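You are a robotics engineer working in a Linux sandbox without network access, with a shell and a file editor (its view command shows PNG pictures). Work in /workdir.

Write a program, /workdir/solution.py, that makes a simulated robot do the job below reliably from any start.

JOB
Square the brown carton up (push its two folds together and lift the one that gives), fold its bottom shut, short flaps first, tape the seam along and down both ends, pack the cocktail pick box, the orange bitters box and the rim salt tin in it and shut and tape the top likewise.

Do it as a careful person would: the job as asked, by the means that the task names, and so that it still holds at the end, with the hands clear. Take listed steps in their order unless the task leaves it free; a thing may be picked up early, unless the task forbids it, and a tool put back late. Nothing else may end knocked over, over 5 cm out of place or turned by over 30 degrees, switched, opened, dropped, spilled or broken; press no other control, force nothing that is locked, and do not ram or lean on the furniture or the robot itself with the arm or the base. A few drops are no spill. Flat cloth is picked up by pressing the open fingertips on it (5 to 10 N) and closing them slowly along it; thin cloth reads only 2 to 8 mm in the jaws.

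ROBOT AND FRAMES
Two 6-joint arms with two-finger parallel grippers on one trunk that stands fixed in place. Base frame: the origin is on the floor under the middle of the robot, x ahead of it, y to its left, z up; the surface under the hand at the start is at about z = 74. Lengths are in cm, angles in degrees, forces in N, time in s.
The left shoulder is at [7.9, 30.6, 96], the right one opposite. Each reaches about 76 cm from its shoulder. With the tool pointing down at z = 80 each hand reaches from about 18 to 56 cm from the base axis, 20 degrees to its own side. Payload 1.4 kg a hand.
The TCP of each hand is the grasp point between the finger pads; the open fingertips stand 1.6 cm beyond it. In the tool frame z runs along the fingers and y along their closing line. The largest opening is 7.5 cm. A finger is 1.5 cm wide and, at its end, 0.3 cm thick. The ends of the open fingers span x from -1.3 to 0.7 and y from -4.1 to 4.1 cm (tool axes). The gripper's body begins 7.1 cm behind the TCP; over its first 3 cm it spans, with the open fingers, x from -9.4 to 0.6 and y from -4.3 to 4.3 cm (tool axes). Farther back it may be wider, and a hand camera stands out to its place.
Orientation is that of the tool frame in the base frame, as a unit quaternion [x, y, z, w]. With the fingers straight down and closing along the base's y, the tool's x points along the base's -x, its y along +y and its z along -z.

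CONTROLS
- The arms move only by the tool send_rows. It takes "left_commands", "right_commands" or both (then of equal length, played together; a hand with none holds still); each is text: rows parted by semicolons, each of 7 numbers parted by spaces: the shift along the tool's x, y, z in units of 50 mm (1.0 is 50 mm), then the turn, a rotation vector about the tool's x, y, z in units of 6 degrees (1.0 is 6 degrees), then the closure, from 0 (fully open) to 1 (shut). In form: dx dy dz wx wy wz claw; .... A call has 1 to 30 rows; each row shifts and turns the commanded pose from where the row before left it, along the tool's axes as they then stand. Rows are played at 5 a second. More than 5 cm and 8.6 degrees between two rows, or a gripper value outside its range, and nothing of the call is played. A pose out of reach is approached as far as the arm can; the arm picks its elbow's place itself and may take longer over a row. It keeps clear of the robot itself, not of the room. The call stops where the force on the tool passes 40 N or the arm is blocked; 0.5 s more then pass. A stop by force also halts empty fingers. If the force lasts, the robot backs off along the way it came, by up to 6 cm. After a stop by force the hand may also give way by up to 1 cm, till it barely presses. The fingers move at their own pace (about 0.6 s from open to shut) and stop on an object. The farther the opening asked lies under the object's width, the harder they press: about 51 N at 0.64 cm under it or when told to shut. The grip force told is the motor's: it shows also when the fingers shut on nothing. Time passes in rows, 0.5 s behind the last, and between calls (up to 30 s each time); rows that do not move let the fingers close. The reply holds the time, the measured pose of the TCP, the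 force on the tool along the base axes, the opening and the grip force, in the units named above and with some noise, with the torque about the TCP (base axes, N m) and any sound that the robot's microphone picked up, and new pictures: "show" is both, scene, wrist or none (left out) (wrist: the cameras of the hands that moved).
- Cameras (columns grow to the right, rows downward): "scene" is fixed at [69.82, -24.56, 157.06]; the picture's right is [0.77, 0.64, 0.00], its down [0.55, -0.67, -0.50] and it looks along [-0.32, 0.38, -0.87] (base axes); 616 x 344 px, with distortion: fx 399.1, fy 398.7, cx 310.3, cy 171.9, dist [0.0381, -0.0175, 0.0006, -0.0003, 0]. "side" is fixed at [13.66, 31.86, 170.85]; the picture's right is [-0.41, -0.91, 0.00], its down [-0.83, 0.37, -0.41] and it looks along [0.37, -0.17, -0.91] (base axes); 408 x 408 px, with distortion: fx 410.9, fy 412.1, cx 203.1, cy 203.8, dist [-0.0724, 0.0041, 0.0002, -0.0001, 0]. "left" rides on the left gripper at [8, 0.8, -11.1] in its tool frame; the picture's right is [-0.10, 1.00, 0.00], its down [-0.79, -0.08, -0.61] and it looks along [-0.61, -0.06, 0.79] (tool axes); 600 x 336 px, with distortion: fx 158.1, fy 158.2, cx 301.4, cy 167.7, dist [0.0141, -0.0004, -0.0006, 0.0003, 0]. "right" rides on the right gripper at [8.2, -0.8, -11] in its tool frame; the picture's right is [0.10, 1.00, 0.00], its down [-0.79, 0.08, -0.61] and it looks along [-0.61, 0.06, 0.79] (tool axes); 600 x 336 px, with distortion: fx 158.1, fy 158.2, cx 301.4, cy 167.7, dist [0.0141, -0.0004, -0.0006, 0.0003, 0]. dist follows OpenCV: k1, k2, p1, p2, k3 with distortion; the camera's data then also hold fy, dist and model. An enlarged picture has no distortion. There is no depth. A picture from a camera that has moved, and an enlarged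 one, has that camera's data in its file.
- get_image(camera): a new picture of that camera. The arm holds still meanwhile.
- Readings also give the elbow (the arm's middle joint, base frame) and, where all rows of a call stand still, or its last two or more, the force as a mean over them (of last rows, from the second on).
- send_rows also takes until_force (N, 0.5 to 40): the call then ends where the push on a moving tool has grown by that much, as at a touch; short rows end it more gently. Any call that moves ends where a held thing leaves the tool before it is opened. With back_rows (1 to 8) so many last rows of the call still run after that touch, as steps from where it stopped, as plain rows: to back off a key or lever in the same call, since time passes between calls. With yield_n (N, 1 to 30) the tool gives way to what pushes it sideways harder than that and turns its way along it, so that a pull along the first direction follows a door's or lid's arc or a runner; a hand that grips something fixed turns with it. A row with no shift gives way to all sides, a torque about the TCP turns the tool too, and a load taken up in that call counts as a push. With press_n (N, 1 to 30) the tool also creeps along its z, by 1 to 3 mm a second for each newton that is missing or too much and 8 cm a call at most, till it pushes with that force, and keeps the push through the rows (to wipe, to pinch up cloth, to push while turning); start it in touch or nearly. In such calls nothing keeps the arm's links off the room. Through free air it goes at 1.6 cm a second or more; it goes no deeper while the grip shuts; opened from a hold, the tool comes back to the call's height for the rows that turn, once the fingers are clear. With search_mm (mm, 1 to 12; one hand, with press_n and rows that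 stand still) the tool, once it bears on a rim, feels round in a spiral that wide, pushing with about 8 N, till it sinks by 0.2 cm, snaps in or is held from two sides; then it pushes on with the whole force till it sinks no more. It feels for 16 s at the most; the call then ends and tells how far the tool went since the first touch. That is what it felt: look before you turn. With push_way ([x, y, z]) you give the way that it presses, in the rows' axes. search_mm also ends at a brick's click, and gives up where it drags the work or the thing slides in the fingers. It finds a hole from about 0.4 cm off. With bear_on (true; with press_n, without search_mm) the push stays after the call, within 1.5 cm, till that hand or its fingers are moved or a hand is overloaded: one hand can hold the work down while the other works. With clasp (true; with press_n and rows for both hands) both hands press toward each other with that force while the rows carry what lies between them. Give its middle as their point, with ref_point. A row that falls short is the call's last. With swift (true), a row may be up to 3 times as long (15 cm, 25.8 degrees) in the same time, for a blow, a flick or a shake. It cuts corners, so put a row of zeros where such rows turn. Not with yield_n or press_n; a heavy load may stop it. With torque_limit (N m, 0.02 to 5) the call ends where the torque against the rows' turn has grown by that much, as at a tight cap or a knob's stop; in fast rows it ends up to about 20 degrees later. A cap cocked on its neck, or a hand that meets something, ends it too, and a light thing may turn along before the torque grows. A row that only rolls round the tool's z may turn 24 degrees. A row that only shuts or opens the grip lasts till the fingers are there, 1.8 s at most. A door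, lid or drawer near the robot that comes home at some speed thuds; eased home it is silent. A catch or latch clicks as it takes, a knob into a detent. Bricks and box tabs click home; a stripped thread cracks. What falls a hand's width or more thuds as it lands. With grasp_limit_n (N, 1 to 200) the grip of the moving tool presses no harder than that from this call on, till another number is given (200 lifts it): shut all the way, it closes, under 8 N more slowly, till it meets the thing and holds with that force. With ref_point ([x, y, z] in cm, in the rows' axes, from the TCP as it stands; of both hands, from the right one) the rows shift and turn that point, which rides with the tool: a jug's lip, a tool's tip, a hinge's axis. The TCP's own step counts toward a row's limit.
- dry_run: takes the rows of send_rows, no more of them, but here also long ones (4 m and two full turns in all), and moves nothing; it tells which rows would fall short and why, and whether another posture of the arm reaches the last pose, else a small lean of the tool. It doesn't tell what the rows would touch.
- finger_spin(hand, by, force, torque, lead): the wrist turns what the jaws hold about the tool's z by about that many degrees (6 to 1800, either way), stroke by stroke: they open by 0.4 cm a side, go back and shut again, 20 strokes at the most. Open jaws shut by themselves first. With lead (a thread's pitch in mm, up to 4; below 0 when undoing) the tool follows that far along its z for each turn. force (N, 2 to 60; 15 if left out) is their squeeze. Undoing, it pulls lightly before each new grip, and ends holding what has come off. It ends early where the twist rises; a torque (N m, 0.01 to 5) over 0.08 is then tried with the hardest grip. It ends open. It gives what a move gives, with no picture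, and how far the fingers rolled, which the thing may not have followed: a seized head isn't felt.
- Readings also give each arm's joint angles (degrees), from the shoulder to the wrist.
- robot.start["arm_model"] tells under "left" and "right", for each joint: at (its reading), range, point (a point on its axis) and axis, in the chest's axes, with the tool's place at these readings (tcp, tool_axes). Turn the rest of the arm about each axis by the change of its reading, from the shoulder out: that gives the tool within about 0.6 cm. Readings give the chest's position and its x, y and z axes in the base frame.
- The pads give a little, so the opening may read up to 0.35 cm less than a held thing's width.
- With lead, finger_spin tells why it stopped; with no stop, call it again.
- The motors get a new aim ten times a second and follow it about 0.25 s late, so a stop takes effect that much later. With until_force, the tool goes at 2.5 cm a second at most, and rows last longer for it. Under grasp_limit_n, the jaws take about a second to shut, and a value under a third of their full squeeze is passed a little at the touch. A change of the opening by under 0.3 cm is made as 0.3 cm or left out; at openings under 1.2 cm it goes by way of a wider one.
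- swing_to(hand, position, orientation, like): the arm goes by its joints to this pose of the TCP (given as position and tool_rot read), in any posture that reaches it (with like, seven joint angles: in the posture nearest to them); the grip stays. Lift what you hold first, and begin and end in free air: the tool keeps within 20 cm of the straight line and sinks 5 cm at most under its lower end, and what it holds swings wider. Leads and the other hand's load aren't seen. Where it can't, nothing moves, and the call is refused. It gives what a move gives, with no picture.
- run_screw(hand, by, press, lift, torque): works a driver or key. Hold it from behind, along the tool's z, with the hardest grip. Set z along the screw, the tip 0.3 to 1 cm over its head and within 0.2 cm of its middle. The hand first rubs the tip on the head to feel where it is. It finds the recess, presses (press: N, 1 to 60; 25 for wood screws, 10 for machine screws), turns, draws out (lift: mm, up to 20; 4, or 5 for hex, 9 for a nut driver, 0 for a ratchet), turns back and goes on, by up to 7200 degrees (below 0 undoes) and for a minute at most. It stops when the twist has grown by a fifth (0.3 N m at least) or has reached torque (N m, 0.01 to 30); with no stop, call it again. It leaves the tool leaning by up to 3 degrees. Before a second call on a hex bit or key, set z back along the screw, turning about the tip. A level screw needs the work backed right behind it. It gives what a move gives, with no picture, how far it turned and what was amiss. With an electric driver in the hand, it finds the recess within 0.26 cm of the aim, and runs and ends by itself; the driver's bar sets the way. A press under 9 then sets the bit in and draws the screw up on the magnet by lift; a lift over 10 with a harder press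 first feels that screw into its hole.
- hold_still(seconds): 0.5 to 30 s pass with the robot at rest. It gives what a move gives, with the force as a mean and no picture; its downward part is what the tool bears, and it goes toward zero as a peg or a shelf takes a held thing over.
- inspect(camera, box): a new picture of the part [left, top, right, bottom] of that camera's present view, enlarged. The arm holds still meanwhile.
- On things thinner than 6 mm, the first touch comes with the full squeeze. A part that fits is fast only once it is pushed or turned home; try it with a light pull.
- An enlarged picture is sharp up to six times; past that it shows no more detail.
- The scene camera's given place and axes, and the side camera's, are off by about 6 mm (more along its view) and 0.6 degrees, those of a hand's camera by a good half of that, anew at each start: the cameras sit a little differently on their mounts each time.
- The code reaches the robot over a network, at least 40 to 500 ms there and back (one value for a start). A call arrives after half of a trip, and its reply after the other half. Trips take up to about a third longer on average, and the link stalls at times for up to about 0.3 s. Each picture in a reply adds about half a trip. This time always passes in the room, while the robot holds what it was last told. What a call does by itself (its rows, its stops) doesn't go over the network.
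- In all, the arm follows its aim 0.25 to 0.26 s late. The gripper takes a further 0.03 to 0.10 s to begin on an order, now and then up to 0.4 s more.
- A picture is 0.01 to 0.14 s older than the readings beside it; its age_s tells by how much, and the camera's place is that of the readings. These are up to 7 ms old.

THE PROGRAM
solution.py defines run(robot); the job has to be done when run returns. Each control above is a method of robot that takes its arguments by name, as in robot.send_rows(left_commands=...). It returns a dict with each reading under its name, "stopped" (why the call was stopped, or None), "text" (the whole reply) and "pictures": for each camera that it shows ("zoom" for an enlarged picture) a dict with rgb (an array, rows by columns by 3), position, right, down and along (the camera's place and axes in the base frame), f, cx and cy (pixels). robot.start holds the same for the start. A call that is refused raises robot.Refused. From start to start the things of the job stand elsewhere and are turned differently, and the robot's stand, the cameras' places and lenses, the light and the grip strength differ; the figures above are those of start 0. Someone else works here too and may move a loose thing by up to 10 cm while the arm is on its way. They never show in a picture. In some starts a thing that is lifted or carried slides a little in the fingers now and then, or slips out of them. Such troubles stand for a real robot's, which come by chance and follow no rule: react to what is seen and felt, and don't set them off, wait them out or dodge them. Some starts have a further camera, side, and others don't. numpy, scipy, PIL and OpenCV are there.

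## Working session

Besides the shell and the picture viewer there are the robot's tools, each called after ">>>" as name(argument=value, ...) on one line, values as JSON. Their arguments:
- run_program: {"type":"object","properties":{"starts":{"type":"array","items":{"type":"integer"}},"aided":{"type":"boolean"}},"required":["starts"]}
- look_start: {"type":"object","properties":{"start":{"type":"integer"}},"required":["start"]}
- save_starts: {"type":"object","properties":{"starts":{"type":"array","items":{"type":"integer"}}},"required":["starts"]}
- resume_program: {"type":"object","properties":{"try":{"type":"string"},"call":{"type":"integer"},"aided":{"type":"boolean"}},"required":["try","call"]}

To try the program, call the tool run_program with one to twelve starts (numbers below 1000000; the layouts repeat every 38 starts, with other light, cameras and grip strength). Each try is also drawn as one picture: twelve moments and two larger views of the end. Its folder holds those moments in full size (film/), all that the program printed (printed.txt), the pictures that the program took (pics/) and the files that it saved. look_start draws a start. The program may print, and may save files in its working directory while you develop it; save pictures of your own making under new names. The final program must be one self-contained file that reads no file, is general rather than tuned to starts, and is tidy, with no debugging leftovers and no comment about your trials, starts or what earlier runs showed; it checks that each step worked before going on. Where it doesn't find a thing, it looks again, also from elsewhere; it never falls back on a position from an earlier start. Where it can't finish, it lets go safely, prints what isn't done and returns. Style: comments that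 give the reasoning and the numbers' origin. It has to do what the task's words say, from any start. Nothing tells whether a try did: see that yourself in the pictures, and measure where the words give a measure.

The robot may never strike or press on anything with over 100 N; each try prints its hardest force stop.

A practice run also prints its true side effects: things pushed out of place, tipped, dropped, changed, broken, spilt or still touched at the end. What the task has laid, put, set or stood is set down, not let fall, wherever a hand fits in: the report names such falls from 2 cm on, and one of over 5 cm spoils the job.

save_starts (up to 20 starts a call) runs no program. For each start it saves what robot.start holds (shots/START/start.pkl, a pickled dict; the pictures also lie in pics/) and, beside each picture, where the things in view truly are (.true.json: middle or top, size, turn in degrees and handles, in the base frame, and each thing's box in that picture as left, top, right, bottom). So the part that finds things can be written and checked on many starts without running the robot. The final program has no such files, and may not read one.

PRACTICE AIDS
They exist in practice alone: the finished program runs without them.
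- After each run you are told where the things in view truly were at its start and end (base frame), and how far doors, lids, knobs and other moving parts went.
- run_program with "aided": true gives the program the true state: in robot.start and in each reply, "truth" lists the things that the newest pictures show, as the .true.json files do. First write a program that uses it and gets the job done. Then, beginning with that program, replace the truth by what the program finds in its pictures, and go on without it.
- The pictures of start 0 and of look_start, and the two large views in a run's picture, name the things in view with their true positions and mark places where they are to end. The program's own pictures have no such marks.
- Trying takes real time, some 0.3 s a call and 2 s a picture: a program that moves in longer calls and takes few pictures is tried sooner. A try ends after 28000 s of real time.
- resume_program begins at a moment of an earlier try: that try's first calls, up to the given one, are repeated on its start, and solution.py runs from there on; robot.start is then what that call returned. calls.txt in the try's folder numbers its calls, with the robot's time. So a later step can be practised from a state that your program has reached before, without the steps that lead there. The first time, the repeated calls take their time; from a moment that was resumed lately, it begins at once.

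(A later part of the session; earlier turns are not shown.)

```bash
cd /workdir; cat src/e_paths.py src/f_rig.py src/g_bench.py
```

```text
# ---------------------------------------------------------------- paths

class Trouble(Exception):
    """A step cannot be done or has not worked."""


def gap_between(a, radii_a, b, radii_b):
    """The least gap between two sets of balls. One product gives all the squares, as aa + bb - 2 ab."""
    def padded(p):
        return np.concatenate([p, dot(p, p)[..., None], np.ones_like(p[..., :1])], -1, dtype=np.float32)

    apart = padded(a) @ np.swapaxes(padded(b)[..., [0, 1, 2, 4, 3]] * np.float32([-2, -2, -2, 1, 1]), -1, -2).copy()
    np.sqrt(np.abs(apart, out=apart), out=apart)
    apart -= np.float32(radii_a[:, None] + radii_b)
    return apart.min((-1, -2))


def own_gap(body, balls):
    """The room between an arm's far end and the trunk, the other shoulder, its own upper arm and its forearm."""
    def part(inner, outer):
        mine = (body.part >= inner) & (body.part <= outer)
        return balls[..., mine, :], body.radii[mine]

    far, radii = part(2, 8)
    return np.minimum.reduce([(gaps(far, TRUNK + SHOULDER[OTHER[body.arm.hand]]) - radii).min(-1) - .4, gap_between(*part(0, 1), *part(3, 8)) - 1.6,
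                              gap_between(*part(2, 2), *part(5, 8)) + 1.5])


def stride(a, b, degrees=2.):
    return np.linspace(a, b, 2 + int(np.abs((b - a) * (1, 1, 1, .6, .6, .5)).max() / degrees))


def route(start, goal, room, wanted, random):
    """A list of postures from start to goal along which room(q) keeps up to what is wanted.

    Two random trees are grown toward each other, and the path is then shortened.
    """
    ends = np.array([start, goal])
    at_ends = np.minimum(room(ends), wanted) - .15

    def free(a, b):
        """The part of the straight way from a to b that is free. Near a tight end, less room will do."""
        q = stride(a, b)
        need = np.minimum(wanted, (at_ends + .08 * np.maximum(norm(q[:, None] - ends) - 4, 0)).min(1))
        blocked = np.flatnonzero(room(q) < need)
        return (q[max(blocked[0] - 2, 0)], False) if len(blocked) else (b, True)

    def grow(tree, target):
        branch = min(tree, key=lambda branch: norm(branch[-1] - target))
        reached, arrived = free(branch[-1], target)
        if arrived or norm(reached - branch[-1]) > 3:
            tree.append(branch + [reached])
        return arrived

    trees = [[start]], [[goal]]
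    for turn in range(500):
        mine, other = trees[::-1] if turn % 2 else trees
        if turn:
            near = mine[random.integers(len(mine))][-1]
            grow(mine, np.clip(near + random.normal(0, 25, 6) - (0, 10, 10, 0, 0, 0), LOW + 9, HIGH - 9))
        if grow(other, mine[-1][-1]):
            break
    else:
        return None
    path = trees[0][-1] + trees[1][-1][-2::-1]
    for _ in range(40 * (len(path) > 2)):
        if len(path) > 2:
            i, j = sorted(random.choice(len(path) - 1, 2, replace=False))
            a, b = [path[k] + random.random() * (path[k + 1] - path[k]) for k in (i, j)]
            if free(path[i], path[j + 1])[1]:
                path[i + 1:j + 1] = []
            elif free(a, b)[1]:
                path[i + 1:j + 1] = [a, b]
    return path


# ---------------------------------------------------------------- the robot

class Blocked(Trouble):
    """A move was cut short."""


class Rig:
    """The robot, commanded by true postures and by the forces that its hands are to exert."""

    def __init__(self, robot):
        self.robot, self.reply, self.heard = robot, robot.start, ""
        self.arms = {hand: Arm(hand, FAULTS) for hand in HANDS}
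        self.seats = {camera: np.zeros(6) for camera in ("scene", "side") if camera in robot.start["pictures"]}
        self.width = {hand: WIDE for hand in HANDS}
        self.command, self.aim, self.borne = {}, {}, {hand: [] for hand in HANDS}
        self.take_up()

    def read(self, hand):
        """The motors' angles."""
        turn = Rotation.from_quat(self.reply[hand + "_tool_rot"]).as_matrix()
        return Arm(hand).joints(pose(self.reply[hand + "_position"], turn))

    def posture(self, hand):
        return self.read(hand) + self.arms[hand].misreading(self.read(hand))

    def tool(self, hand):
        return self.arms[hand].tool(self.posture(hand))

    def opening(self, hand):
        return self.reply[hand + "_width"]

    def upward_force(self, hand):
        return self.reply[hand + "_ft_force"][2]

    def take_up(self, hands=HANDS):
        """After a stop, the robot's commanded pose is where the hand is."""
        for hand in hands:
            self.command[hand], self.aim[hand] = self.read(hand), self.posture(hand)

    def mend_command(self, hand):
        """A hand that rests off its aim in free air shows that a stop has left its command elsewhere."""
        miss = inv(self.arms[hand].tool(self.aim[hand])) @ self.tool(hand)
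        if norm(place(miss)) > .4 or norm(rotvec(miss)) > 3:
            note('mend', hand, place(miss), rotvec(miss))
            self.command[hand] = self.command[hand] + self.posture(hand) - self.aim[hand]
            self.move({hand: [self.aim[hand]]})

    def recalibrate(self, faults, seats):
        self.arms, self.seats = {hand: Arm(hand, faults[hand]) for hand in HANDS}, seats
        self.aim = {hand: self.posture(hand) for hand in HANDS}

    def view(self, camera, reply=None):
        picture = (reply or self.robot.get_image(camera=camera))["pictures"][camera]
        stance = {hand: (self.read(hand), self.opening(hand)) for hand in HANDS}
        return View(camera, picture, stance).settle(self.arms, self.seats)

    def move(self, paths, speed=8., loads=None, widths=None, rest=1, **options):
        """Take the hands through their postures in step, at up to speed cm/s, then rest for some rows.

        loads gives a hand's (point on the tool, force) pairs, and widths its opening; forces and
        openings may differ from posture to posture. The soft joints are led by what they will give.
        """
        commands, openings, effort = {}, {}, 0
        for hand, q in paths.items():
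            arm, q = self.arms[hand], np.array(q)
            torques = arm.torques(q, [(6, *load) for load in (loads or {}).get(hand, []) + self.borne[hand]])
            motors = q - arm.misreading(q) + torques * (SOFTNESS + arm.flex)
            commands[hand] = np.vstack([self.command[hand], np.clip(motors, LOW + 1, HIGH - 1)])
            openings[hand] = np.append(self.width[hand], np.zeros(len(q)) + (widths or {}).get(hand, self.width[hand]))
            # A degree at the shoulder moves the hand by about 0.6 cm, one at the wrist by about 0.3 cm.
            swing = np.abs(np.diff(commands[hand], axis=0))
            travel = norm(np.diff(place(arm.tool(commands[hand])), axis=0))
            effort = np.maximum(effort, np.maximum(travel, norm(swing * (.6, .6, .45, .35, .35, .3))))
            self.aim[hand], self.width[hand] = q[-1], openings[hand][-1]
        counts = np.ceil(effort * 5 / speed + 1e-6).astype(int)
        times = np.concatenate([[0]] + [k + np.arange(1, n + 1) / n for k, n in enumerate(counts)] + [[len(counts)] * rest])
        rows = {}
        for hand, motors in commands.items():
            table = np.column_stack([np.interp(times, np.arange(len(motors)), c) for c in (*motors.T, openings[hand])])
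            tools = Arm(hand).tool(table[:, :6])
            steps = inv(tools[:-1]) @ tools[1:]
            rows[hand] = np.column_stack([place(steps) / 5, rotvec(steps) / 6, np.clip(1 - table[1:, 6] / WIDE, 0, 1)])
            self.command[hand] = motors[-1]
        self.play(rows, options)

    def play(self, rows, options):
        rows = halved(rows)
        for done in range(0, max(map(len, rows.values())), 30):
            text = {hand + "_commands": ";".join(" ".join(f"{v:.6f}" for v in row) for row in table[done:done + 30])
                    for hand, table in rows.items()}
            try:
                self.reply = self.robot.send_rows(**text, **options)
                self.heard += str(self.reply.get("heard", ""))
                reasons = [value for key, value in self.reply.items() if value and (key == "stopped" or "out of reach" in key)]
            except self.robot.Refused as refusal:
                reasons = [refusal]
            if reasons:
                self.take_up(rows)
                raise Blocked(str(reasons[0]))


def halved(rows):
    """The rows, with each that is longer than the robot allows (5 cm, 8.6 degrees) cut in two."""
    long = np.any([(norm(table[:, :3]) > .98) | (norm(table[:, 3:6]) > 1.4) for table in rows.values()], 0)
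    if not long.any():
        return rows
    result = {}
    for hand, table in rows.items():
        table = np.repeat(np.where(long[:, None], table * ([.5] * 6 + [1]), table), 1 + long, 0)
        second = np.cumsum(1 + long)[long] - 1
        table[second, :3] = Rotation.from_rotvec(-6 * table[second, 3:6], degrees=True).apply(table[second, :3])
        result[hand] = table
    return halved(result)


# ---------------------------------------------------------------- the workbench

# Drawn back over their shoulders, the arms hide little of the table.
PARKED = vec(-8, -25, 112, 62, 0, 0)
# The room that a ball likes to have: little at a fingertip, whose place is known best.
ROOM = np.concatenate([np.full((PART_OF < 4).sum(), 2.), np.clip(.3 + .1 * norm(HAND[:, :3] - TIP), 0, 1.5)])
GUARDED = RADII + .7 * (PART_OF < 5)  # the robot stops its links well short of the other arm's
STEPS = np.s_
ENOUGH = .2  # the least share of the room and the leeway it likes with which a move is made
FAIR = .45  # with this share, no better place for the work is looked for


def aligned_to(x, z):
    """The turn that takes a tool's x and z to these directions."""
    return pose(r=np.column_stack([x, np.cross(z, x), z]))


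DOWN = aligned_to(-EX, -EZ)


def table_of(steps):
    """A list over steps of poses over options, as one table [option, step]."""
    return np.stack(np.broadcast_arrays(*steps), -3).reshape(-1, len(steps), 4, 4)


class Stroke:
    """The ways in which a hand might do its part of a step, in the frame of the thing it works on.

    tools[option, step] are the hand's poses, and for each step there is the thing's model, the
    jaws' opening and the force that the point touch exerts. So many balls of each finger as
    touching says may meet the thing and the table. liking ranks options that all have room.
    grasps numbers the options by how the hand holds the thing, and lines by the line in which it
    pushes, which two hands must share. With slack, the hand may come that much nearer.
    """

    def __init__(self, tools, scenes, widths=0., forces=(0, 0, 0), touch=TIP, touching=2, liking=0., cargo=NOTHING,
                 grasps=0, lines=0, slack=0.):
        options, steps = tools.shape[:2]
        self.widths, self.forces = np.zeros(steps) + widths, np.zeros((steps, 3)) + forces
        self.scenes, self.touch, self.cargo, self.slack = scenes, touch, cargo, slack
        self.shy = np.ones(len(RADII) + len(cargo), bool)
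        self.shy[len(RADII):] = False
        for finger in (6, 7):
            self.shy[np.flatnonzero(PART_OF == finger)[:touching]] = False
        mine = np.flatnonzero(PART_OF >= 4)
        merit = np.ones(options)
        for step in np.random.default_rng(0).permutation(steps):
            left = merit > ENOUGH
            room = gaps(at(tools[left, step], hand_balls(self.widths[step])), scenes[step]) - HAND[:, 3] + slack
            through = room.min(1) < -.8  # more than the balls stand out from the real finger
            merit[left] = np.minimum(merit[left], (room / ROOM[mine])[:, self.shy[mine]].min(1)) * ~through
        keep = merit > ENOUGH
        self.tools, self.merit, self.liking = tools[keep], merit[keep], (np.zeros(options) + liking)[keep]
        self.grasps, self.lines = (np.zeros(options, int) + grasps)[keep], (np.zeros(options) + lines)[keep]


class Plan:
    """One option of a stroke, for one arm, with the thing in the given frame (or frames, step by step)."""

    def __init__(self, hand, stroke, option, frames, merit, balls):
        self.hand, self.stroke, self.tools, self.merit = hand, stroke, stroke.tools[option], merit
        self.frames, self.grasp, self.line = np.broadcast_to(frames, self.tools.shape), stroke.grasps[option], stroke.lines[option]
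        self.liking, self.balls, self.radii = stroke.liking[option], balls, np.append(GUARDED, stroke.cargo[:, 3])

    def forces(self):
        return (self.frames[:, :3, :3] @ self.stroke.forces[..., None])[..., 0]


def liked(result):
    merit, plans = result
    return merit + sum(plan.liking for plan in plans)


def best_pair(plans, others):
    """The best two plans, for different hands, that can be played together, and their merit."""
    if len(plans) > len(others):
        merit, pair = best_pair(others, plans)
        return merit, pair[::-1]
    best = -1, -1, ()
    if plans:
        balls = np.array([other.balls for other in others], np.float32)
        merits, likings, lines = np.array([(other.merit, other.liking, other.line) for other in others]).T
        for plan in plans:
            hopeful = np.flatnonzero((np.minimum(plan.merit, merits) + plan.liking + likings > best[0] + .02) & (lines == plan.line))
            if len(hopeful):
                apart = gap_between(plan.balls, plan.radii, balls[hopeful], others[0].radii).min(1)
                merit = np.minimum(np.minimum(plan.merit, merits[hopeful]), (apart - 1) / 2.5)
                score = np.where(merit > ENOUGH, merit + plan.liking + likings[hopeful], -1)
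                if score.max() > best[0]:
                    best = score.max(), merit[score.argmax()], (plan, others[hopeful[score.argmax()]])
    return best[1:]


class Bench:
    """What stands where, and how the hands move among it."""

    def __init__(self, rig):
        self.rig, self.random = rig, np.random.default_rng(0)
        self.poses, self.models, self.walls, self.off_table = {}, dict(MODELS), [], []
        self.cargo, self.held, self.packed = {hand: NOTHING for hand in HANDS}, {}, {}
        self.folds, self.side, self.homes = dict(opening=2, upper=OPEN, lower=OPEN), 1, {}

    def solids(self, *left_out):
        return [part for name, t in self.poses.items() if name not in left_out for part in moved(t, self.models[name])]

    def body(self, hand):
        return Body(self.rig.arms[hand], self.rig.opening(hand), self.cargo[hand])

    def plans(self, hand, stroke, frames, things=(CARTON,), most=120):
        """The stroke's options that the arm can follow, best first. The things are those it works with."""
        arm = self.rig.arms[hand]
        frames = np.broadcast_to(frames, stroke.tools.shape[1:])
        some = np.unique(np.linspace(0, len(frames) - 1, 6).round().astype(int))
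        options = np.arange(len(stroke.tools))
        for step in some[[0, -1]]:
            options = options[arm.leeway(arm.joints(frames[step] @ stroke.tools[options, step])) > 8 * ENOUGH]
        q = arm.joints(frames @ stroke.tools[options])
        merit = np.minimum(stroke.merit[options], arm.leeway(q).min(1) / 8)
        merit[(np.abs(np.diff(q, axis=1)) > 40).any((1, 2))] = 0
        picks = np.argsort(-merit - stroke.liking[options] - .3 * (options * .618 % 1))  # mixed, so as not to be all alike
        picks = picks[merit[picks] > ENOUGH][:most]
        if not len(picks):
            return []
        q, options = q[picks], options[picks]
        body = Body(arm, stroke.widths[some], stroke.cargo)
        balls = body.balls(q[:, some])
        room = gaps(balls, self.solids(*things) + self.walls + CEILING)
        room[..., stroke.shy] = np.minimum(room, balls[..., 2] - TABLE)[..., stroke.shy]
        for i in {0, len(some) // 2, len(some) - 1}:
            thing, links = moved(frames[some[i]], stroke.scenes[some[i]]), body.part < 4
            slack = 3 * stroke.slack  # the links' balls are coarser than the hand's
            room[:, i, links] = np.minimum(room[:, i, links], gaps(balls[:, i, links], thing) + slack)
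        room = (room - body.radii) / np.append(ROOM, np.ones(len(stroke.cargo)))
        merit = np.minimum.reduce([merit[picks], room[..., body.part > 0].min((1, 2)), own_gap(body, balls).min(1) / 2.5])
        if stroke.forces.any():  # the robot judges the postures that it is told, not those that it takes
            led = q + arm.torques(q, [(6, stroke.touch, (frames[:, :3, :3] @ stroke.forces[..., None])[..., 0])]) * (SOFTNESS + arm.flex)
            told = own_gap(Body(arm), Body(arm).balls(led[:, norm(stroke.forces).argmax()]))
            merit = np.minimum.reduce([merit, (arm.leeway(led).min(1) + 3) / 8, told / 2])
        return [Plan(hand, stroke, options[i], frames, merit[i], balls[i])
                for i in np.argsort(-merit - stroke.liking[options]) if merit[i] > ENOUGH]

    def room(self, hand):
        """The function that tells how much room the arm has in a posture."""
        body, other = self.body(hand), self.body(OTHER[hand])
        there, solids = other.balls(self.rig.aim[OTHER[hand]]), self.solids() + self.walls + TABLE_TOP + CEILING

        def room(q):
            balls = body.balls(q)
            return np.minimum.reduce([(gaps(balls, solids) - body.radii)[..., body.part > 0].min(-1), own_gap(body, balls) + 1,
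                                      gap_between(balls, body.radii, there, other.radii)])
        return room

    def go(self, hand, goal, speed=22., wanted=3.):
        if np.abs(goal - self.rig.aim[hand]).max() < .05:
            return
        path = route(self.rig.aim[hand], goal, self.room(hand), wanted, self.random)
        if path is None:
            raise Trouble(f"the {hand} arm finds no free way")
        self.rig.move({hand: np.repeat(path[1:], 2, 0)}, speed)  # a row's pause at each bend
        self.rig.mend_command(hand)

    def grip(self, widths, **options):
        widths = {hand: width for hand, width in widths.items() if abs(width - self.rig.width[hand]) > .01}
        if widths:
            self.rig.move({hand: [self.rig.aim[hand]] for hand in widths}, widths=widths, rest=4, **options)

    def postures(self, plan):
        return self.rig.arms[plan.hand].joints(plan.frames @ plan.tools)

    def lag(self, plan):
        """How far the hand's working point is from where the plan ends."""
        touch = plan.stroke.touch
        return norm(at(self.rig.tool(plan.hand), touch) - at(plan.frames[-1] @ plan.tools[-1], touch))

    def stand_by(self, hand, plan=None):
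        """Draw the arm back, out of the plan's way, with its camera toward the carton as far as may be."""
        toward = angle(*(place(self.poses[CARTON]) - MOUNT[hand])[1::-1])
        lean, turn = choices((0, 25, 45), np.arange(0, 130, 10) * (1 if hand == LEFT else -1))
        q = PARKED + np.outer(toward - PARKED[0] + turn, (1, 0, 0, 0, 0, 0)) + np.outer(lean, (0, 1, -.5, 0, 0, 0))
        q = q[self.rig.arms[hand].leeway(q) > 5]
        body, room = self.body(hand), self.room(hand)(q)
        if plan:
            room = np.minimum(room, gap_between(body.balls(q)[:, None], body.radii, plan.balls, plan.radii).min(1) / 2)
        self.go(hand, q[np.minimum(room, 3.5).argmax()])

    def draw_back(self):
        for hand in 2 * HANDS:  # either may be in the other's way
            with contextlib.suppress(Trouble):
                self.stand_by(hand)

    def back_out(self, hands):
        """Withdraw the hands along their fingers; together, or one would shove what is between them."""
        paths = {}
        for hand in hands:
            arm, body = self.rig.arms[hand], self.body(hand)
            q = arm.joints(self.rig.tool(hand) @ shift(0, 0, -np.arange(9.)))
            free = np.cumprod((arm.leeway(q[1:]) > 0) & (own_gap(body, body.balls(q[1:])) > 0))
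            paths[hand] = q[np.cumsum(free)]
        with contextlib.suppress(Blocked):
            self.rig.move(paths, 5)

    @contextlib.contextmanager
    def attempt(self, plans):
        """For moves whose outcome is looked at afterward: if one is cut short, the hands draw back."""
        try:
            yield
        except Blocked as reason:
            note('BLOCKED', reason, ctruth())
            self.back_out([plan.hand for plan in plans])
            self.draw_back()

    def clear_way(self, plan):
        other = self.body(OTHER[plan.hand])
        if gap_between(plan.balls, plan.radii, other.balls(self.rig.aim[other.arm.hand]), other.radii).min() < 5:
            self.stand_by(other.arm.hand, plan)

    def ready(self, *plans):
        """Bring the hands to the beginnings of their plans, and an idle hand out of the way."""
        self.grip({plan.hand: plan.stroke.widths[0] for plan in plans if plan.stroke.widths[0] < self.rig.width[plan.hand]})
        self.clear_way(plans[0])
        for plan in plans:
            self.go(plan.hand, self.postures(plan)[0])
        self.grip({plan.hand: plan.stroke.widths[0] for plan in plans})

    def play(self, plans, part=STEPS[1:], speed=5., **options):
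        """Play that part of the plans' steps."""
        self.rig.move({plan.hand: self.postures(plan)[part] for plan in plans}, speed,
                      {plan.hand: [(plan.stroke.touch, plan.forces()[part])] for plan in plans},
                      {plan.hand: plan.stroke.widths[part] for plan in plans}, **options)
```

```bash
cd /workdir; cat src/i_carton.py
```

```text
# ---------------------------------------------------------------- keeping track of the carton

def set_carton(bench, frame=None, **folds):
    """Note where the carton is and how it is folded (the arguments of carton_model)."""
    bench.folds.update(folds)
    bench.models[CARTON] = carton_model(**bench.folds)
    if frame is not None:
        bench.poses[CARTON] = frame


def turn_frame(bench, turn):
    """Count the carton's walls from its other side, if the turn is 180 degrees."""
    set_carton(bench, bench.poses[CARTON] @ rz(turn), upper=np.roll(bench.folds["upper"], turn // 90))


def pictures(bench):
    return [bench.rig.view(camera) for camera in (*bench.rig.seats, *HANDS)]


def look(bench, flaps=(), skew=1., alternatives=()):
    """Find the carton anew, with the angles of these upper flaps; skew is the doubt about its squareness.

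    The alternatives are other ways in which it may stand or be folded. A flap seen against the
    carton has no outline, so an alternative has to match clearly better than what is expected.
    """
    views, others, results = pictures(bench), bench.solids(CARTON), []
    spread = [2, 2, 8, skew] + [10 if i in flaps else .01 for i in range(4)]

    def try_out(frame, opening, upper, lower, doubt=.05):
        x, share, count = fit(lambda x: moved(slid(frame, x), carton_model(opening + x[3], upper + x[4:], lower)),
                              spread, views, others)
        results.append((share * (count > 40) - doubt, slid(frame, x), dict(opening=opening + x[3], upper=upper + x[4:], lower=lower)))

    states = [{"frame": bench.poses[CARTON], **bench.folds, **change} for change in (dict(doubt=0), *alternatives)]
    for state in states:
        try_out(**state)
    for state in states:
        if max(map(first, results)) < .55:
            level = pose(r=state["frame"][:3, :3])
            model = moved(level, carton_model(state["opening"], state["upper"], state["lower"]))
            for guess in guesses(model, views, place(state["frame"]), 22, range(-88, 89, 8), others):
                try_out(**state | dict(frame=guess @ level))
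    if flaps:  # every fold gets its turn in the place that was found
        found = max(results, key=first)[1]
        for state in states:
            try_out(**state | dict(frame=found))
    share, frame, folds = max(results, key=first)
    note('look', vec(*map(first, results)) * 10, (place(frame) - place(bench.poses[CARTON]))[:2], folds['opening'], folds['upper'][list(flaps)], cerr(frame, folds['opening']))
    if share < .35:
        raise Trouble("the carton does not look as it should")
    set_carton(bench, frame, **folds)
    return views


def lowest(frames, points):
    return at(frames, points)[..., 2].min(-1)


def resting(bench, frame):
    return shift(0, 0, TABLE - lowest(frame, edge_points(bench.models[CARTON]))) @ frame


def spots(bench, frame, turns):
    """Places where the carton, level as in this frame and turned by the turns, stands free; the nearest first."""
    x, y, turn = choices(range(20, 63, 3), range(-45, 46, 3), turns)
    frames = shift(x, y, frame[2, 3]) @ rz(turn) @ pose(r=frame[:3, :3])
    frames = frames[np.argsort(norm(place(frames) - place(frame)) + np.abs(wrap(turn)) / 8)]
    frames = frames[steady(bench, frames)]
    return frames[carton_room(bench, frames) > 2]


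def steady(bench, frames):
    return gaps(at(frames, edge_points(bench.models[CARTON][:4])[::4]), bench.off_table).min(-1) > 0


def carton_room(bench, frames, model=None):
    return gaps(at(frames, edge_points(model or bench.models[CARTON])[::5]), bench.solids(CARTON) + bench.walls + TRUNK).min(-1)


def best_of(candidates, judges, good=.85):
    """The candidate whose worst merit is highest, and that merit. The longer the search, the less counts as good."""
    best, judges = (None, ENOUGH), list(judges)
    for tried, candidate in enumerate(candidates):
        worst = 1
        for judge in judges:
            worst = min(worst, judge(candidate))
            if worst <= best[1]:
                judges.insert(0, judges.pop(judges.index(judge)))  # it is likely to turn down the next one too
                break
        else:
            best = candidate, worst
        if best[1] >= max(good - tried / 4000, ENOUGH + .1):
            break
    return best


def best_plan(bench, stroke, frames, hands=HANDS, **options):
    """The merit of the best plan for either hand, and that plan, in a tuple."""
    plans = [plan for hand in hands for plan in bench.plans(hand, stroke, frames, **options)[:1]]
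    best = max(plans, key=lambda plan: plan.merit + plan.liking, default=None)
    return (best.merit, (best,)) if best else (-1, ())


def both_plans(bench, strokes, frames, most=60):
    """The merit of the best plans for the left and the right hand's stroke, and those plans."""
    right = bench.plans(RIGHT, strokes[1], frames, most=most)
    return best_pair(right and bench.plans(LEFT, strokes[0], frames, most=most), right)


def begin(bench, planner, what, **doubts):
    """Bring the hands to the carton, and see that it has stayed put meanwhile. Returns their plans."""
    for _ in range(4):
        frame = bench.poses[CARTON]
        merit, plans = planner(frame)
        if not plans:
            raise Trouble(f"the hands cannot get at the carton to {what}")
        note(what, merit, [plan.hand for plan in plans])
        bench.ready(*plans)
        look(bench, **doubts)
        change = bench.poses[CARTON] @ inv(frame)
        if max(norm(place(change @ t) - place(t)) for _, t in moved(frame, bench.models[CARTON])) < 1.2:
            for plan in plans:
                plan.frames = change @ plan.frames
            return plans
    raise Trouble("the carton does not stay put")


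# ---------------------------------------------------------------- carrying the carton

CARRYING = np.array([0, 1] + 10 * [2] + [1, 0])  # step by step: clear of the carton, at it, holding it


def tips_at(x, y, z, turn):
    """The tool, turned so, with the fingertips at that point."""
    return shift(x, y, z) @ turn @ pose(-TIP)


def braced(bench):
    """Until flaps are folded in, a few newtons on its walls shear the carton flat."""
    return max(*bench.folds["upper"], *bench.folds["lower"]) > 60


def pinch(bench, wall):
    """Both open fingertips press a wall; about a single one the carton would swivel."""
    around, tilt, flip = choices(range(0, 360, 15), (30, 42, 54, 66, 78, 90), (0, 180))
    turn, frame = rx(around) @ ry(-tilt) @ rz(flip) @ DOWN, wall_frame(wall, bench.folds["opening"])
    return Stroke(table_of([frame @ tips_at(-gap, 0, .5 * len(bench.packed), turn) for gap in (2.5, .2, .2)])[:, CARRYING],
                  len(CARRYING) * [bench.models[CARTON]], 6., np.outer((10 + 2 * len(bench.packed)) * (CARRYING == 2), frame[:3, 0]))


def by_the_flap(bench, flap):
    """The jaws come down on a flap that stands up."""
    frame = flap_frame(flap, bench.folds["upper"][flap], bench.folds["opening"])
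    y, slant, flip = choices((-4, 0, 4), range(-48, 49, 8), (90, 270))
    tools = [frame @ tips_at(0, y, FLAP - 2.2 + height, rx(slant) @ rz(flip) @ DOWN) for height in (4.5, 0, 0)]
    scene = [part for i, part in enumerate(bench.models[CARTON]) if i != 4 + flap]
    return Stroke(table_of(tools)[:, CARRYING], len(CARRYING) * [scene], 3.5 * (CARRYING < 2), touching=0,
                  liking=-np.abs(y) / 50 - np.abs(slant) / 400)


def carrier(bench):
    """The planner for taking the carton from one frame to another.

    Once braced, it is carried between both hands. Before that, one hand leads it by a flap, from
    which it sags onto the table.
    """
    points = edge_points(bench.models[CARTON])
    pinches = [pinch(bench, wall) for wall in range(4) if braced(bench)]
    grips = [by_the_flap(bench, flap) for flap in (1, 3) if not pinches]

    def plan(start, goal):
        way = np.concatenate([[start], between(start, goal, 7)])
        for height in (1, 7) if pinches else [.5]:
            lifted = shift(0, 0, TABLE + height - lowest(way, points)) @ way
            if carton_room(bench, lifted).min() > min(1, carton_room(bench, start) - .1):
                frames = np.concatenate([3 * [start], lifted, 3 * [shift(0, 0, -.15) @ goal]])
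                return max([both_plans(bench, (pinches[wall], pinches[wall - 2]), frames) for wall in range(len(pinches))]
                           + [best_plan(bench, grip, frames) for grip in grips], key=liked)
        return -1, ()
    return plan


def carry(bench, planner):
    plans = begin(bench, planner, "carry it")
    with bench.attempt(plans):
        bench.play(plans, STEPS[:2], speed=4)
        bench.play(plans, STEPS[2:3], speed=3, rest=6, grasp_limit_n=20)
        note(ctruth())
        bench.play(plans, STEPS[3:-3], speed=8)
        note(ctruth())
        bench.play(plans, STEPS[-3:-2], speed=4)
        bench.play(plans, STEPS[-2:-1], speed=4, rest=4)
        bench.play(plans, STEPS[-1:])
    start, goal = bench.poses[CARTON], resting(bench, plans[0].frames[-1])
    set_carton(bench, goal)
    look(bench, skew=5, alternatives=[dict(frame=start)])


def next_stop(bench, carrying, goal):
    """Where the wrists cannot turn the carton as far as the goal in one go, it is set down on the way."""
    frame = bench.poses[CARTON]
    legs = [lambda stop: carrying(frame, stop)[0], lambda stop: carrying(stop, goal)[0]]
    if legs[0](goal) > .3:
        return goal
    stops = spots(bench, between(frame, goal, 2)[0], range(-40, 41, 5))[:1500]
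    stop, _ = best_of(stops, legs, .6)
    return best_of(stops, legs[:1], FAIR)[0] if stop is None else stop


def position(bench, planning):
    """Unless a step can be done where the carton is, carry it to where it can. planning(bench) is its planner."""
    for _ in range(5):
        frame, planner, carrying = bench.poses[CARTON], planning(bench), carrier(bench)
        if (merit := planner(frame)[0]) > FAIR:
            break
        goal, better = best_of(spots(bench, frame, range(-90, 91, 10)),
                               [lambda goal: planner(goal)[0], lambda goal: carrying(goal, goal)[0] + .2], .7)
        note('position', merit, better, goal is not None and (place(goal)[:2], round(heading(goal, 1) - 90), round(heading(frame, 1) - 90)))
        if goal is None or better < merit + .1:
            break
        if (stop := next_stop(bench, carrying, goal)) is None:
            break
        carry(bench, lambda start: carrying(start, stop))
    return planning(bench)


def tipping(bench):
    """The planner for a quarter turn about the carton's length that raises the end which is to be shut."""
    carrying = carrier(bench)

    def plan(frame):
        goals = resting(bench, frame @ ry(vec(90, -90)))
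        return max([carrying(frame, goal) for goal in goals if goal[2, 2] > frame[2, 2] + .5 and steady(bench, goal)],
                   key=liked, default=(-1, ()))
    return plan


def stand_up(bench):
    for _ in range(8):
        if bench.poses[CARTON][2, 2] > .5:
            return
        carry(bench, position(bench, tipping))
    raise Trouble("the carton does not stand up")
```

```bash
cd /workdir; cat src/j_square.py src/z_job.py
```

```text
# ---------------------------------------------------------------- squaring up
# These strokes are laid out on the table under the carton's lower long wall, with y along the
# flat carton. Its left fold lies on the table; the right one stands 0.6 cm off it, and gives.

RIGHT_CREASE = vec(0, -10.5, THICK)
AJAR, STOP = 8, 135  # from which opening on the carton gives easily, and how far it opens
FEELING, GIVING, RELEASE = 1, 10, 5  # the step that feels the table, the steps until the flat has given, and those of letting go
TIP_CORNERS = np.array([(x, y, 0) for x in (-.6, .6) for y in (-.3, .3)])
SIDE = {LEFT: 1, RIGHT: -1}
LEADING = {hand: TIP + (.6, -.3 * SIDE[hand], 0) for hand in HANDS}


def in_the_fold(hand, y, z, yaw, pitch, lean, roll=0):
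    """The tool with a corner of its tip in a fold; so near the carton's bottom that its top tends to hang down."""
    side = SIDE[hand]
    return shift(-1.8, y, z) @ ry(pitch) @ rz(side * yaw) @ rx(-side * lean) @ DOWN @ rz(-side * roll) @ pose(-LEADING[hand])


def folds_at(opening):
    """Where the folds are, as (y, z). Past square, the carton rocks up on its right crease."""
    left = RIGHT_CREASE + at(rx(max(opening - 90, 0)), 21 * EY)
    right = RIGHT_CREASE + at(rx(-min(opening, 90)), -15 * EY)
    return left[1:], right[1:]


def pointed_turns(hand):
    """The turns in which one corner of the tip leads, and the others leave room for the groove of the fold as it turns."""
    turns = np.array(choices(range(-30, 61, 15), range(-75, 31, 15), (28, 36, 45, 55), range(-30, 61, 15)))
    _, y, z = at(in_the_fold(hand, 0, 0, *turns), TIP + TIP_CORNERS).T
    behind, ridges = SIDE[hand] * y, at(in_the_fold(hand, 0, 0, *turns), RIDGES)
    pointed = (np.sort(behind, 0)[1] > .15) & (angle(SIDE[hand] * ridges[..., 1], ridges[..., 2]).min(1) > 16)
    return turns[:, pointed & (z.min(0) > -.45) & ((z + {LEFT: 1.2, RIGHT: .7}[hand] * behind).min(0) > -.01)]


def forked_turns():
    """The turns in which the right hand's open fingers are one above the other, the upper one a little ahead."""
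    turns = np.array(choices((-15, 10, 30, 50), range(-45, 16, 15), (48, 58, 68), (-25, 0, 25, 50)))
    x, y, z = in_the_fold(RIGHT, 0, 0, *turns)[:, :3, 1].T
    return turns[:, (np.abs(x) < .45) & (np.abs(angle(y, z) - 28) < 12)]


@functools.cache
def squeeze(hand, start, height):
    """Push on the folds, lift the right one, and follow the folds as they near each other.

    The flat walls are only 0.3 cm out of line, so it gives only to a hard push just between its two
    layers, the right tip at that height. Heights up to 0 count from touching the table.
    Where the right fold has risen already, its groove is too narrow to aim at, and the open jaws take it.
    The creases spring back by a third, so the carton is pressed to its stop.
    """
    forked, openings = start >= AJAR, [start] * 7 + [opening for opening in (10, 20, 35, 50, 70, 90, 105, 120, STOP) if opening > start]
    lefts, rights = np.array([folds_at(opening) for opening in openings]).transpose(1, 0, 2)
    pushes = np.interp(openings, (10, 20, 35, 120, STOP), (24, 12, 6, 5, 10))
    pushes[:6] = 0, 0, 0, 0, 0, 1
    lefts[:7] = [(11.7, 3), (11.7, -1.1), (11.7, .9), (11.1, .9)] + 3 * [(11, 0)]
    if forked:
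        rights += [(np.interp(opening, (35, 50, 70, 90), (2.8, 1.8, .9, .3)), -.6) for opening in openings]
        rights[:5] += np.outer((5, 5, 5, 3, 1.5), (-cos(start / 2), sin(start / 2)))
    else:
        rights[:7] = [(-26.7, 3), (-26.7, -1.1)] + [(y, height) for y in (-26.7, -26.3, -26, -24.5, -25)]
    turns = forked_turns() if forked and hand == RIGHT else pointed_turns(hand)
    floor = -at(in_the_fold(hand, 0, 0, *turns), TIP + TIP_CORNERS)[..., 2].min(1)
    table, tools, scenes, forces = pose(ahead_of_middle(start)) @ inv(LYING), [], [], []
    for opening, push, *tips in zip(openings, pushes, lefts, rights):
        mine, other = tips[::SIDE[hand]]
        tools.append(table @ in_the_fold(hand, mine[0], mine[1] + floor * (mine[1] <= 0), *turns))
        rocked = pose(RIGHT_CREASE) @ rx(max(opening - 90, 0)) @ pose(-RIGHT_CREASE)
        scenes.append(moved(table @ rocked @ LYING @ pose(-ahead_of_middle(opening)), carton_model(opening)))
        bearing = .2 * (mine[1] < .4) * EZ  # on the table, lest the tip ride up
        forces.append(push * (vec(0, *unit(other - mine)) - bearing) @ LYING[:3, :3])
    return Stroke(table_of(tools), scenes, 2.6 * (forked and hand == RIGHT), forces, LEADING[hand], 4 + 2 * forked,
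                  turns[1] / 300 - turns[3] / 300 - np.abs(turns[2] - 45) / 100)


@functools.cache
def raising(hand, lying=True):
    """Tip the carton up between its folds, stand it on the table and let it spring square.

    It swivels between the tips, so it has to be well clear of the table as it turns. This is laid
    out in the frame in which it ends. As it springs, it is turned some way toward the robot.
    """
    yaw, pitch, lean = choices((20, 35), (-75, -60, -45, -30, -15), (38, 50, 62))
    tipped = [(tilt, STOP, 10, lift, 0) for tilt, lift in zip(range(0, 91, 15), (0, 1.5, 2, 2, 2.5, 3.5, 4))] + [(90, STOP, 8, -1.5, 0)]
    freed = [(90, opening, 0, -1.5, clear) for opening, clear in ((STOP, 0), (120, 0), (105, 0), (90, 0), (90, 3))]
    steps = (tipped if lying else freed[::-1] + tipped[-1:]) + freed
    tools, scenes, forces = [], [], []
    for tilt, opening, force, lift, clear in steps:
        left, _, right, _ = corners(opening)
        model = moved(rz(-angle(right[0] - left[0], left[1] - right[1])) @ pose(-(left + right) / 2), carton_model(opening))
        height = lift - lowest(ry(tilt - 90), edge_points(model)) - HINGE[0] - FLAP
        frame = rz(angle(15, 21) - .45 * (opening - 90)) @ shift(0, 0, height) @ ry(tilt)
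        tools.append(frame @ in_the_fold(hand, SIDE[hand] * (norm(left - right) / 2 + clear), 0, yaw, pitch - (STOP - opening) / 2, lean))
        scenes.append(moved(frame @ ry(-90), model))
        forces.append(-SIDE[hand] * force * frame[:3, 1])
    return Stroke(table_of(tools), scenes, 0., forces, LEADING[hand], 4, pitch / 400 + yaw / 200)


def touch_down(bench, plans, step, height):
    """Come down from that height to a step of the plans, each hand only until it meets resistance."""
    for plan in plans:
        plan.frames = shift(0, 0, height) @ plan.frames
    for _ in range(8):
        bench.play(plans, [step], speed=4)
        aloft = [plan for plan in plans if bench.rig.upward_force(plan.hand) < 7]  # the joints' friction shows as up to 4 N
        for plan in aloft:
            plan.frames = shift(0, 0, -height / 8) @ plan.frames
        if not aloft:
            return


def feel_table(bench, plans):
    """Correct the plans by the height at which their fingertips seem to be when they touch the table."""
    touch_down(bench, [copy.copy(plan) for plan in plans], FEELING, 1.7)
    for plan in plans:
        error = lowest(bench.rig.tool(plan.hand), TIP + TIP_CORNERS) + .05 - TABLE  # so much the links give
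        note('felt', plan.hand, error, bench.rig.reply[plan.hand + '_ft_force'])
        plan.frames = shift(0, 0, error) @ plan.frames


@functools.cache
def drag():
    """Both open fingertips press on the flat carton, and take it along. They cannot turn it."""
    x, y, yaw, pitch = choices((0, 4, 8), (-4.5, 0, 4.5, 9.5), range(0, 360, 20), (-15, 0, 20, 40))
    heights = np.array([3.5] + 8 * [1.1] + [3.5])
    return Stroke(table_of([inv(LYING) @ tips_at(x, y, z, rz(yaw) @ ry(-pitch) @ DOWN) for z in heights]),
                  len(heights) * [carton_model(2)], 7., np.outer(-12 * (heights < 2), LYING[2, :3]),
                  liking=-np.hypot(x, y) / 50 - np.abs(pitch) / 200)


def opened(bench, frame, opening):
    """The carton's frame once it has opened that far, with its lower wall where it is."""
    return frame @ pose(ahead_of_middle(bench.folds["opening"]) - ahead_of_middle(opening))


def squeezing(bench, frame, height=.9):
    merit, plans = both_plans(bench, [squeeze(hand, min(round(bench.folds["opening"]), 90), height) for hand in HANDS], frame)
    room = min(carton_room(bench, opened(bench, frame, opening), carton_model(opening)) for opening in (45, 90))
    return min(merit, room / 1.5), plans


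def dragging(bench, start, goal):
    way = between(start, goal, 7)
    if carton_room(bench, way).min() < min(1, carton_room(bench, start) - .1):
        return -1, ()
    way[1:] = pose(1.2 * unit(place(goal) - place(start))) @ way[1:]  # the soft wrist trails by so much
    return best_plan(bench, drag(), np.concatenate([[start, start], way, [goal]]), most=40)


def slide_clear(bench):
    """Slide the flat carton to where both hands can get at its folds, if they cannot here."""
    for _ in range(4):
        frame = bench.poses[CARTON]
        if (merit := squeezing(bench, frame)[0]) > .3:
            return
        goal, better = best_of(spots(bench, frame, [0]), [lambda goal: squeezing(bench, goal)[0], lambda goal: dragging(bench, frame, goal)[0]])
        note('slide', merit, better, place(frame), goal is not None and place(goal))
        if goal is None or better < merit + .15:
            return
        plans = begin(bench, lambda start: dragging(bench, start, goal), "slide it")
        with bench.attempt(plans):
            bench.play(plans, STEPS[:2], speed=4)
            bench.play(plans, STEPS[2:])
        set_carton(bench, plans[0].frames[-1])
        look(bench, alternatives=[dict(frame=frame)])


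def pressing(bench):
    return lambda frame: both_plans(bench, [raising(hand, False) for hand in HANDS], frame)


def standing_plans(bench):
    """The plans for standing the carton up nearby, where its flaps can then be folded."""
    ahead = copy.copy(bench)
    ahead.folds, ahead.models = dict(bench.folds), dict(bench.models)
    set_carton(ahead, opening=90)
    strokes, folds = [raising(hand) for hand in HANDS], [fold_planner(ahead, flap, CREASED) for flap in (1, 3)]
    frame, merit = best_of(spots(ahead, resting(ahead, bench.poses[CARTON] @ ry(90) @ rz(-15)), range(-80, 81, 10)),
                           [lambda frame: both_plans(bench, strokes, frame)[0],
                            lambda frame: min(carton_room(bench, frame, scene) for scene in strokes[0].scenes) / 2,
                            lambda frame: max(min(fold(frame)[0] for fold in folds), 0) + .3])
    if frame is None:
        raise Trouble("there is no room to stand the carton up")
    note('stand', merit, place(frame), heading(frame))
    return both_plans(bench, strokes, frame)[1]


def change_over(bench, plans, others):
    """Take the hands from where their plans end to where the others begin, without a break in their push."""
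    paths, loads = {}, {}
    for plan, other in zip(plans, others):
        touch = pose(plan.stroke.touch)
        way = between(plan.frames[-1] @ plan.tools[-1] @ touch, other.frames[0] @ other.tools[0] @ touch, 8)
        paths[plan.hand] = bench.rig.arms[plan.hand].joints(way @ inv(touch))
        loads[plan.hand] = [(plan.stroke.touch, np.linspace(plan.forces()[-1], other.forces()[0], 8))]
    bench.rig.move(paths, 10, loads, dict.fromkeys(HANDS, 0))


def tips_apart(bench):
    return norm(np.subtract(*[at(bench.rig.tool(hand), LEADING[hand]) for hand in HANDS]))


def open_out(bench, height):
    """Squeeze the lying carton and, if it gives, stand it bottom up."""
    if flat := bench.folds["opening"] < AJAR:
        slide_clear(bench)
    standing = standing_plans(bench)
    plans = begin(bench, lambda frame: squeezing(bench, frame, height), "square it up")
    outcomes = [dict(frame=opened(bench, bench.poses[CARTON], opening), opening=opening) for opening in (80, 20, 50)]
    with bench.attempt(plans):
        feel_table(bench, plans[:1 + flat])
        bench.play(plans, STEPS[FEELING + 1:GIVING if flat else -1], speed=4)
        note(ctruth())
        if tips_apart(bench) > 35:
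            bench.play(plans, [*range(GIVING - 1, FEELING + 1, -1), 0], speed=4)  # it has risen as one plate
        else:
            outcomes.insert(0, dict(frame=standing[0].frames[0], opening=90, doubt=0))
            bench.play(plans, STEPS[GIVING if flat else -1:])
            change_over(bench, plans, standing)
            note(tips_apart(bench), ctruth())
            for i in (1, 3, 5): bench.play(standing, STEPS[i:i + 2], speed=10)
            touch_down(bench, standing, -RELEASE - 1, 4.5)
            note(ctruth())
            bench.play(standing, STEPS[-RELEASE:])
    look(bench, skew=10, alternatives=outcomes)


def square_up(bench):
    for height in (.9, 1.15, .75, 1, 1.3, .6):
        if bench.poses[CARTON][2, 2] < .5:
            open_out(bench, height)
    if bench.poses[CARTON][2, 2] < .5:
        raise Trouble("the carton does not open")
    for seconds in (15, 30):  # the creases set with time
        if bench.folds["opening"] < 80:
            plans = begin(bench, position(bench, pressing), "square it up")
            with bench.attempt(plans):
                bench.play(plans, STEPS[:-RELEASE])
                bench.rig.robot.hold_still(seconds=seconds)
                bench.play(plans, STEPS[-RELEASE:])
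            look(bench, skew=10)


# ---------------------------------------------------------------- the job

JOB = [("find the things", survey),
       ("square the carton up", square_up),
       ("fold its bottom shut", fold_shut),
       ("tape the bottom", tape_seam),
       ("turn it over", turn_over),
       *[(f"pack the {name}", functools.partial(put_in, name=name)) for name in GOODS],
       ("fold its top shut", fold_shut),
       ("tape the top", tape_seam),
       ("put the tape gun back", put_gun_back)]


def persist(bench, step):
    """Do a step, taking stock after each mishap. Returns the last mishap if it cannot be done."""
    mishap = None
    for _ in range(4):
        try:
            if mishap and step is not survey:
                empty_hands(bench)
                bench.draw_back()
                look(bench)
            step(bench)
            return None
        except (Trouble, bench.rig.robot.Refused) as reason:
            note('MISHAP', repr(reason), where())
            mishap = reason
    return mishap


def run(robot):
    bench = Bench(Rig(robot))
    for done, (_, step) in enumerate(JOB):
        if mishap := persist(bench, step):
            with contextlib.suppress(Trouble, robot.Refused):
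                empty_hands(bench)
            print(f"Stopped: {mishap}. Not done: " + "; ".join(what for what, _ in JOB[done:]))
            break
    if CARTON in bench.poses:
        bench.draw_back()
```

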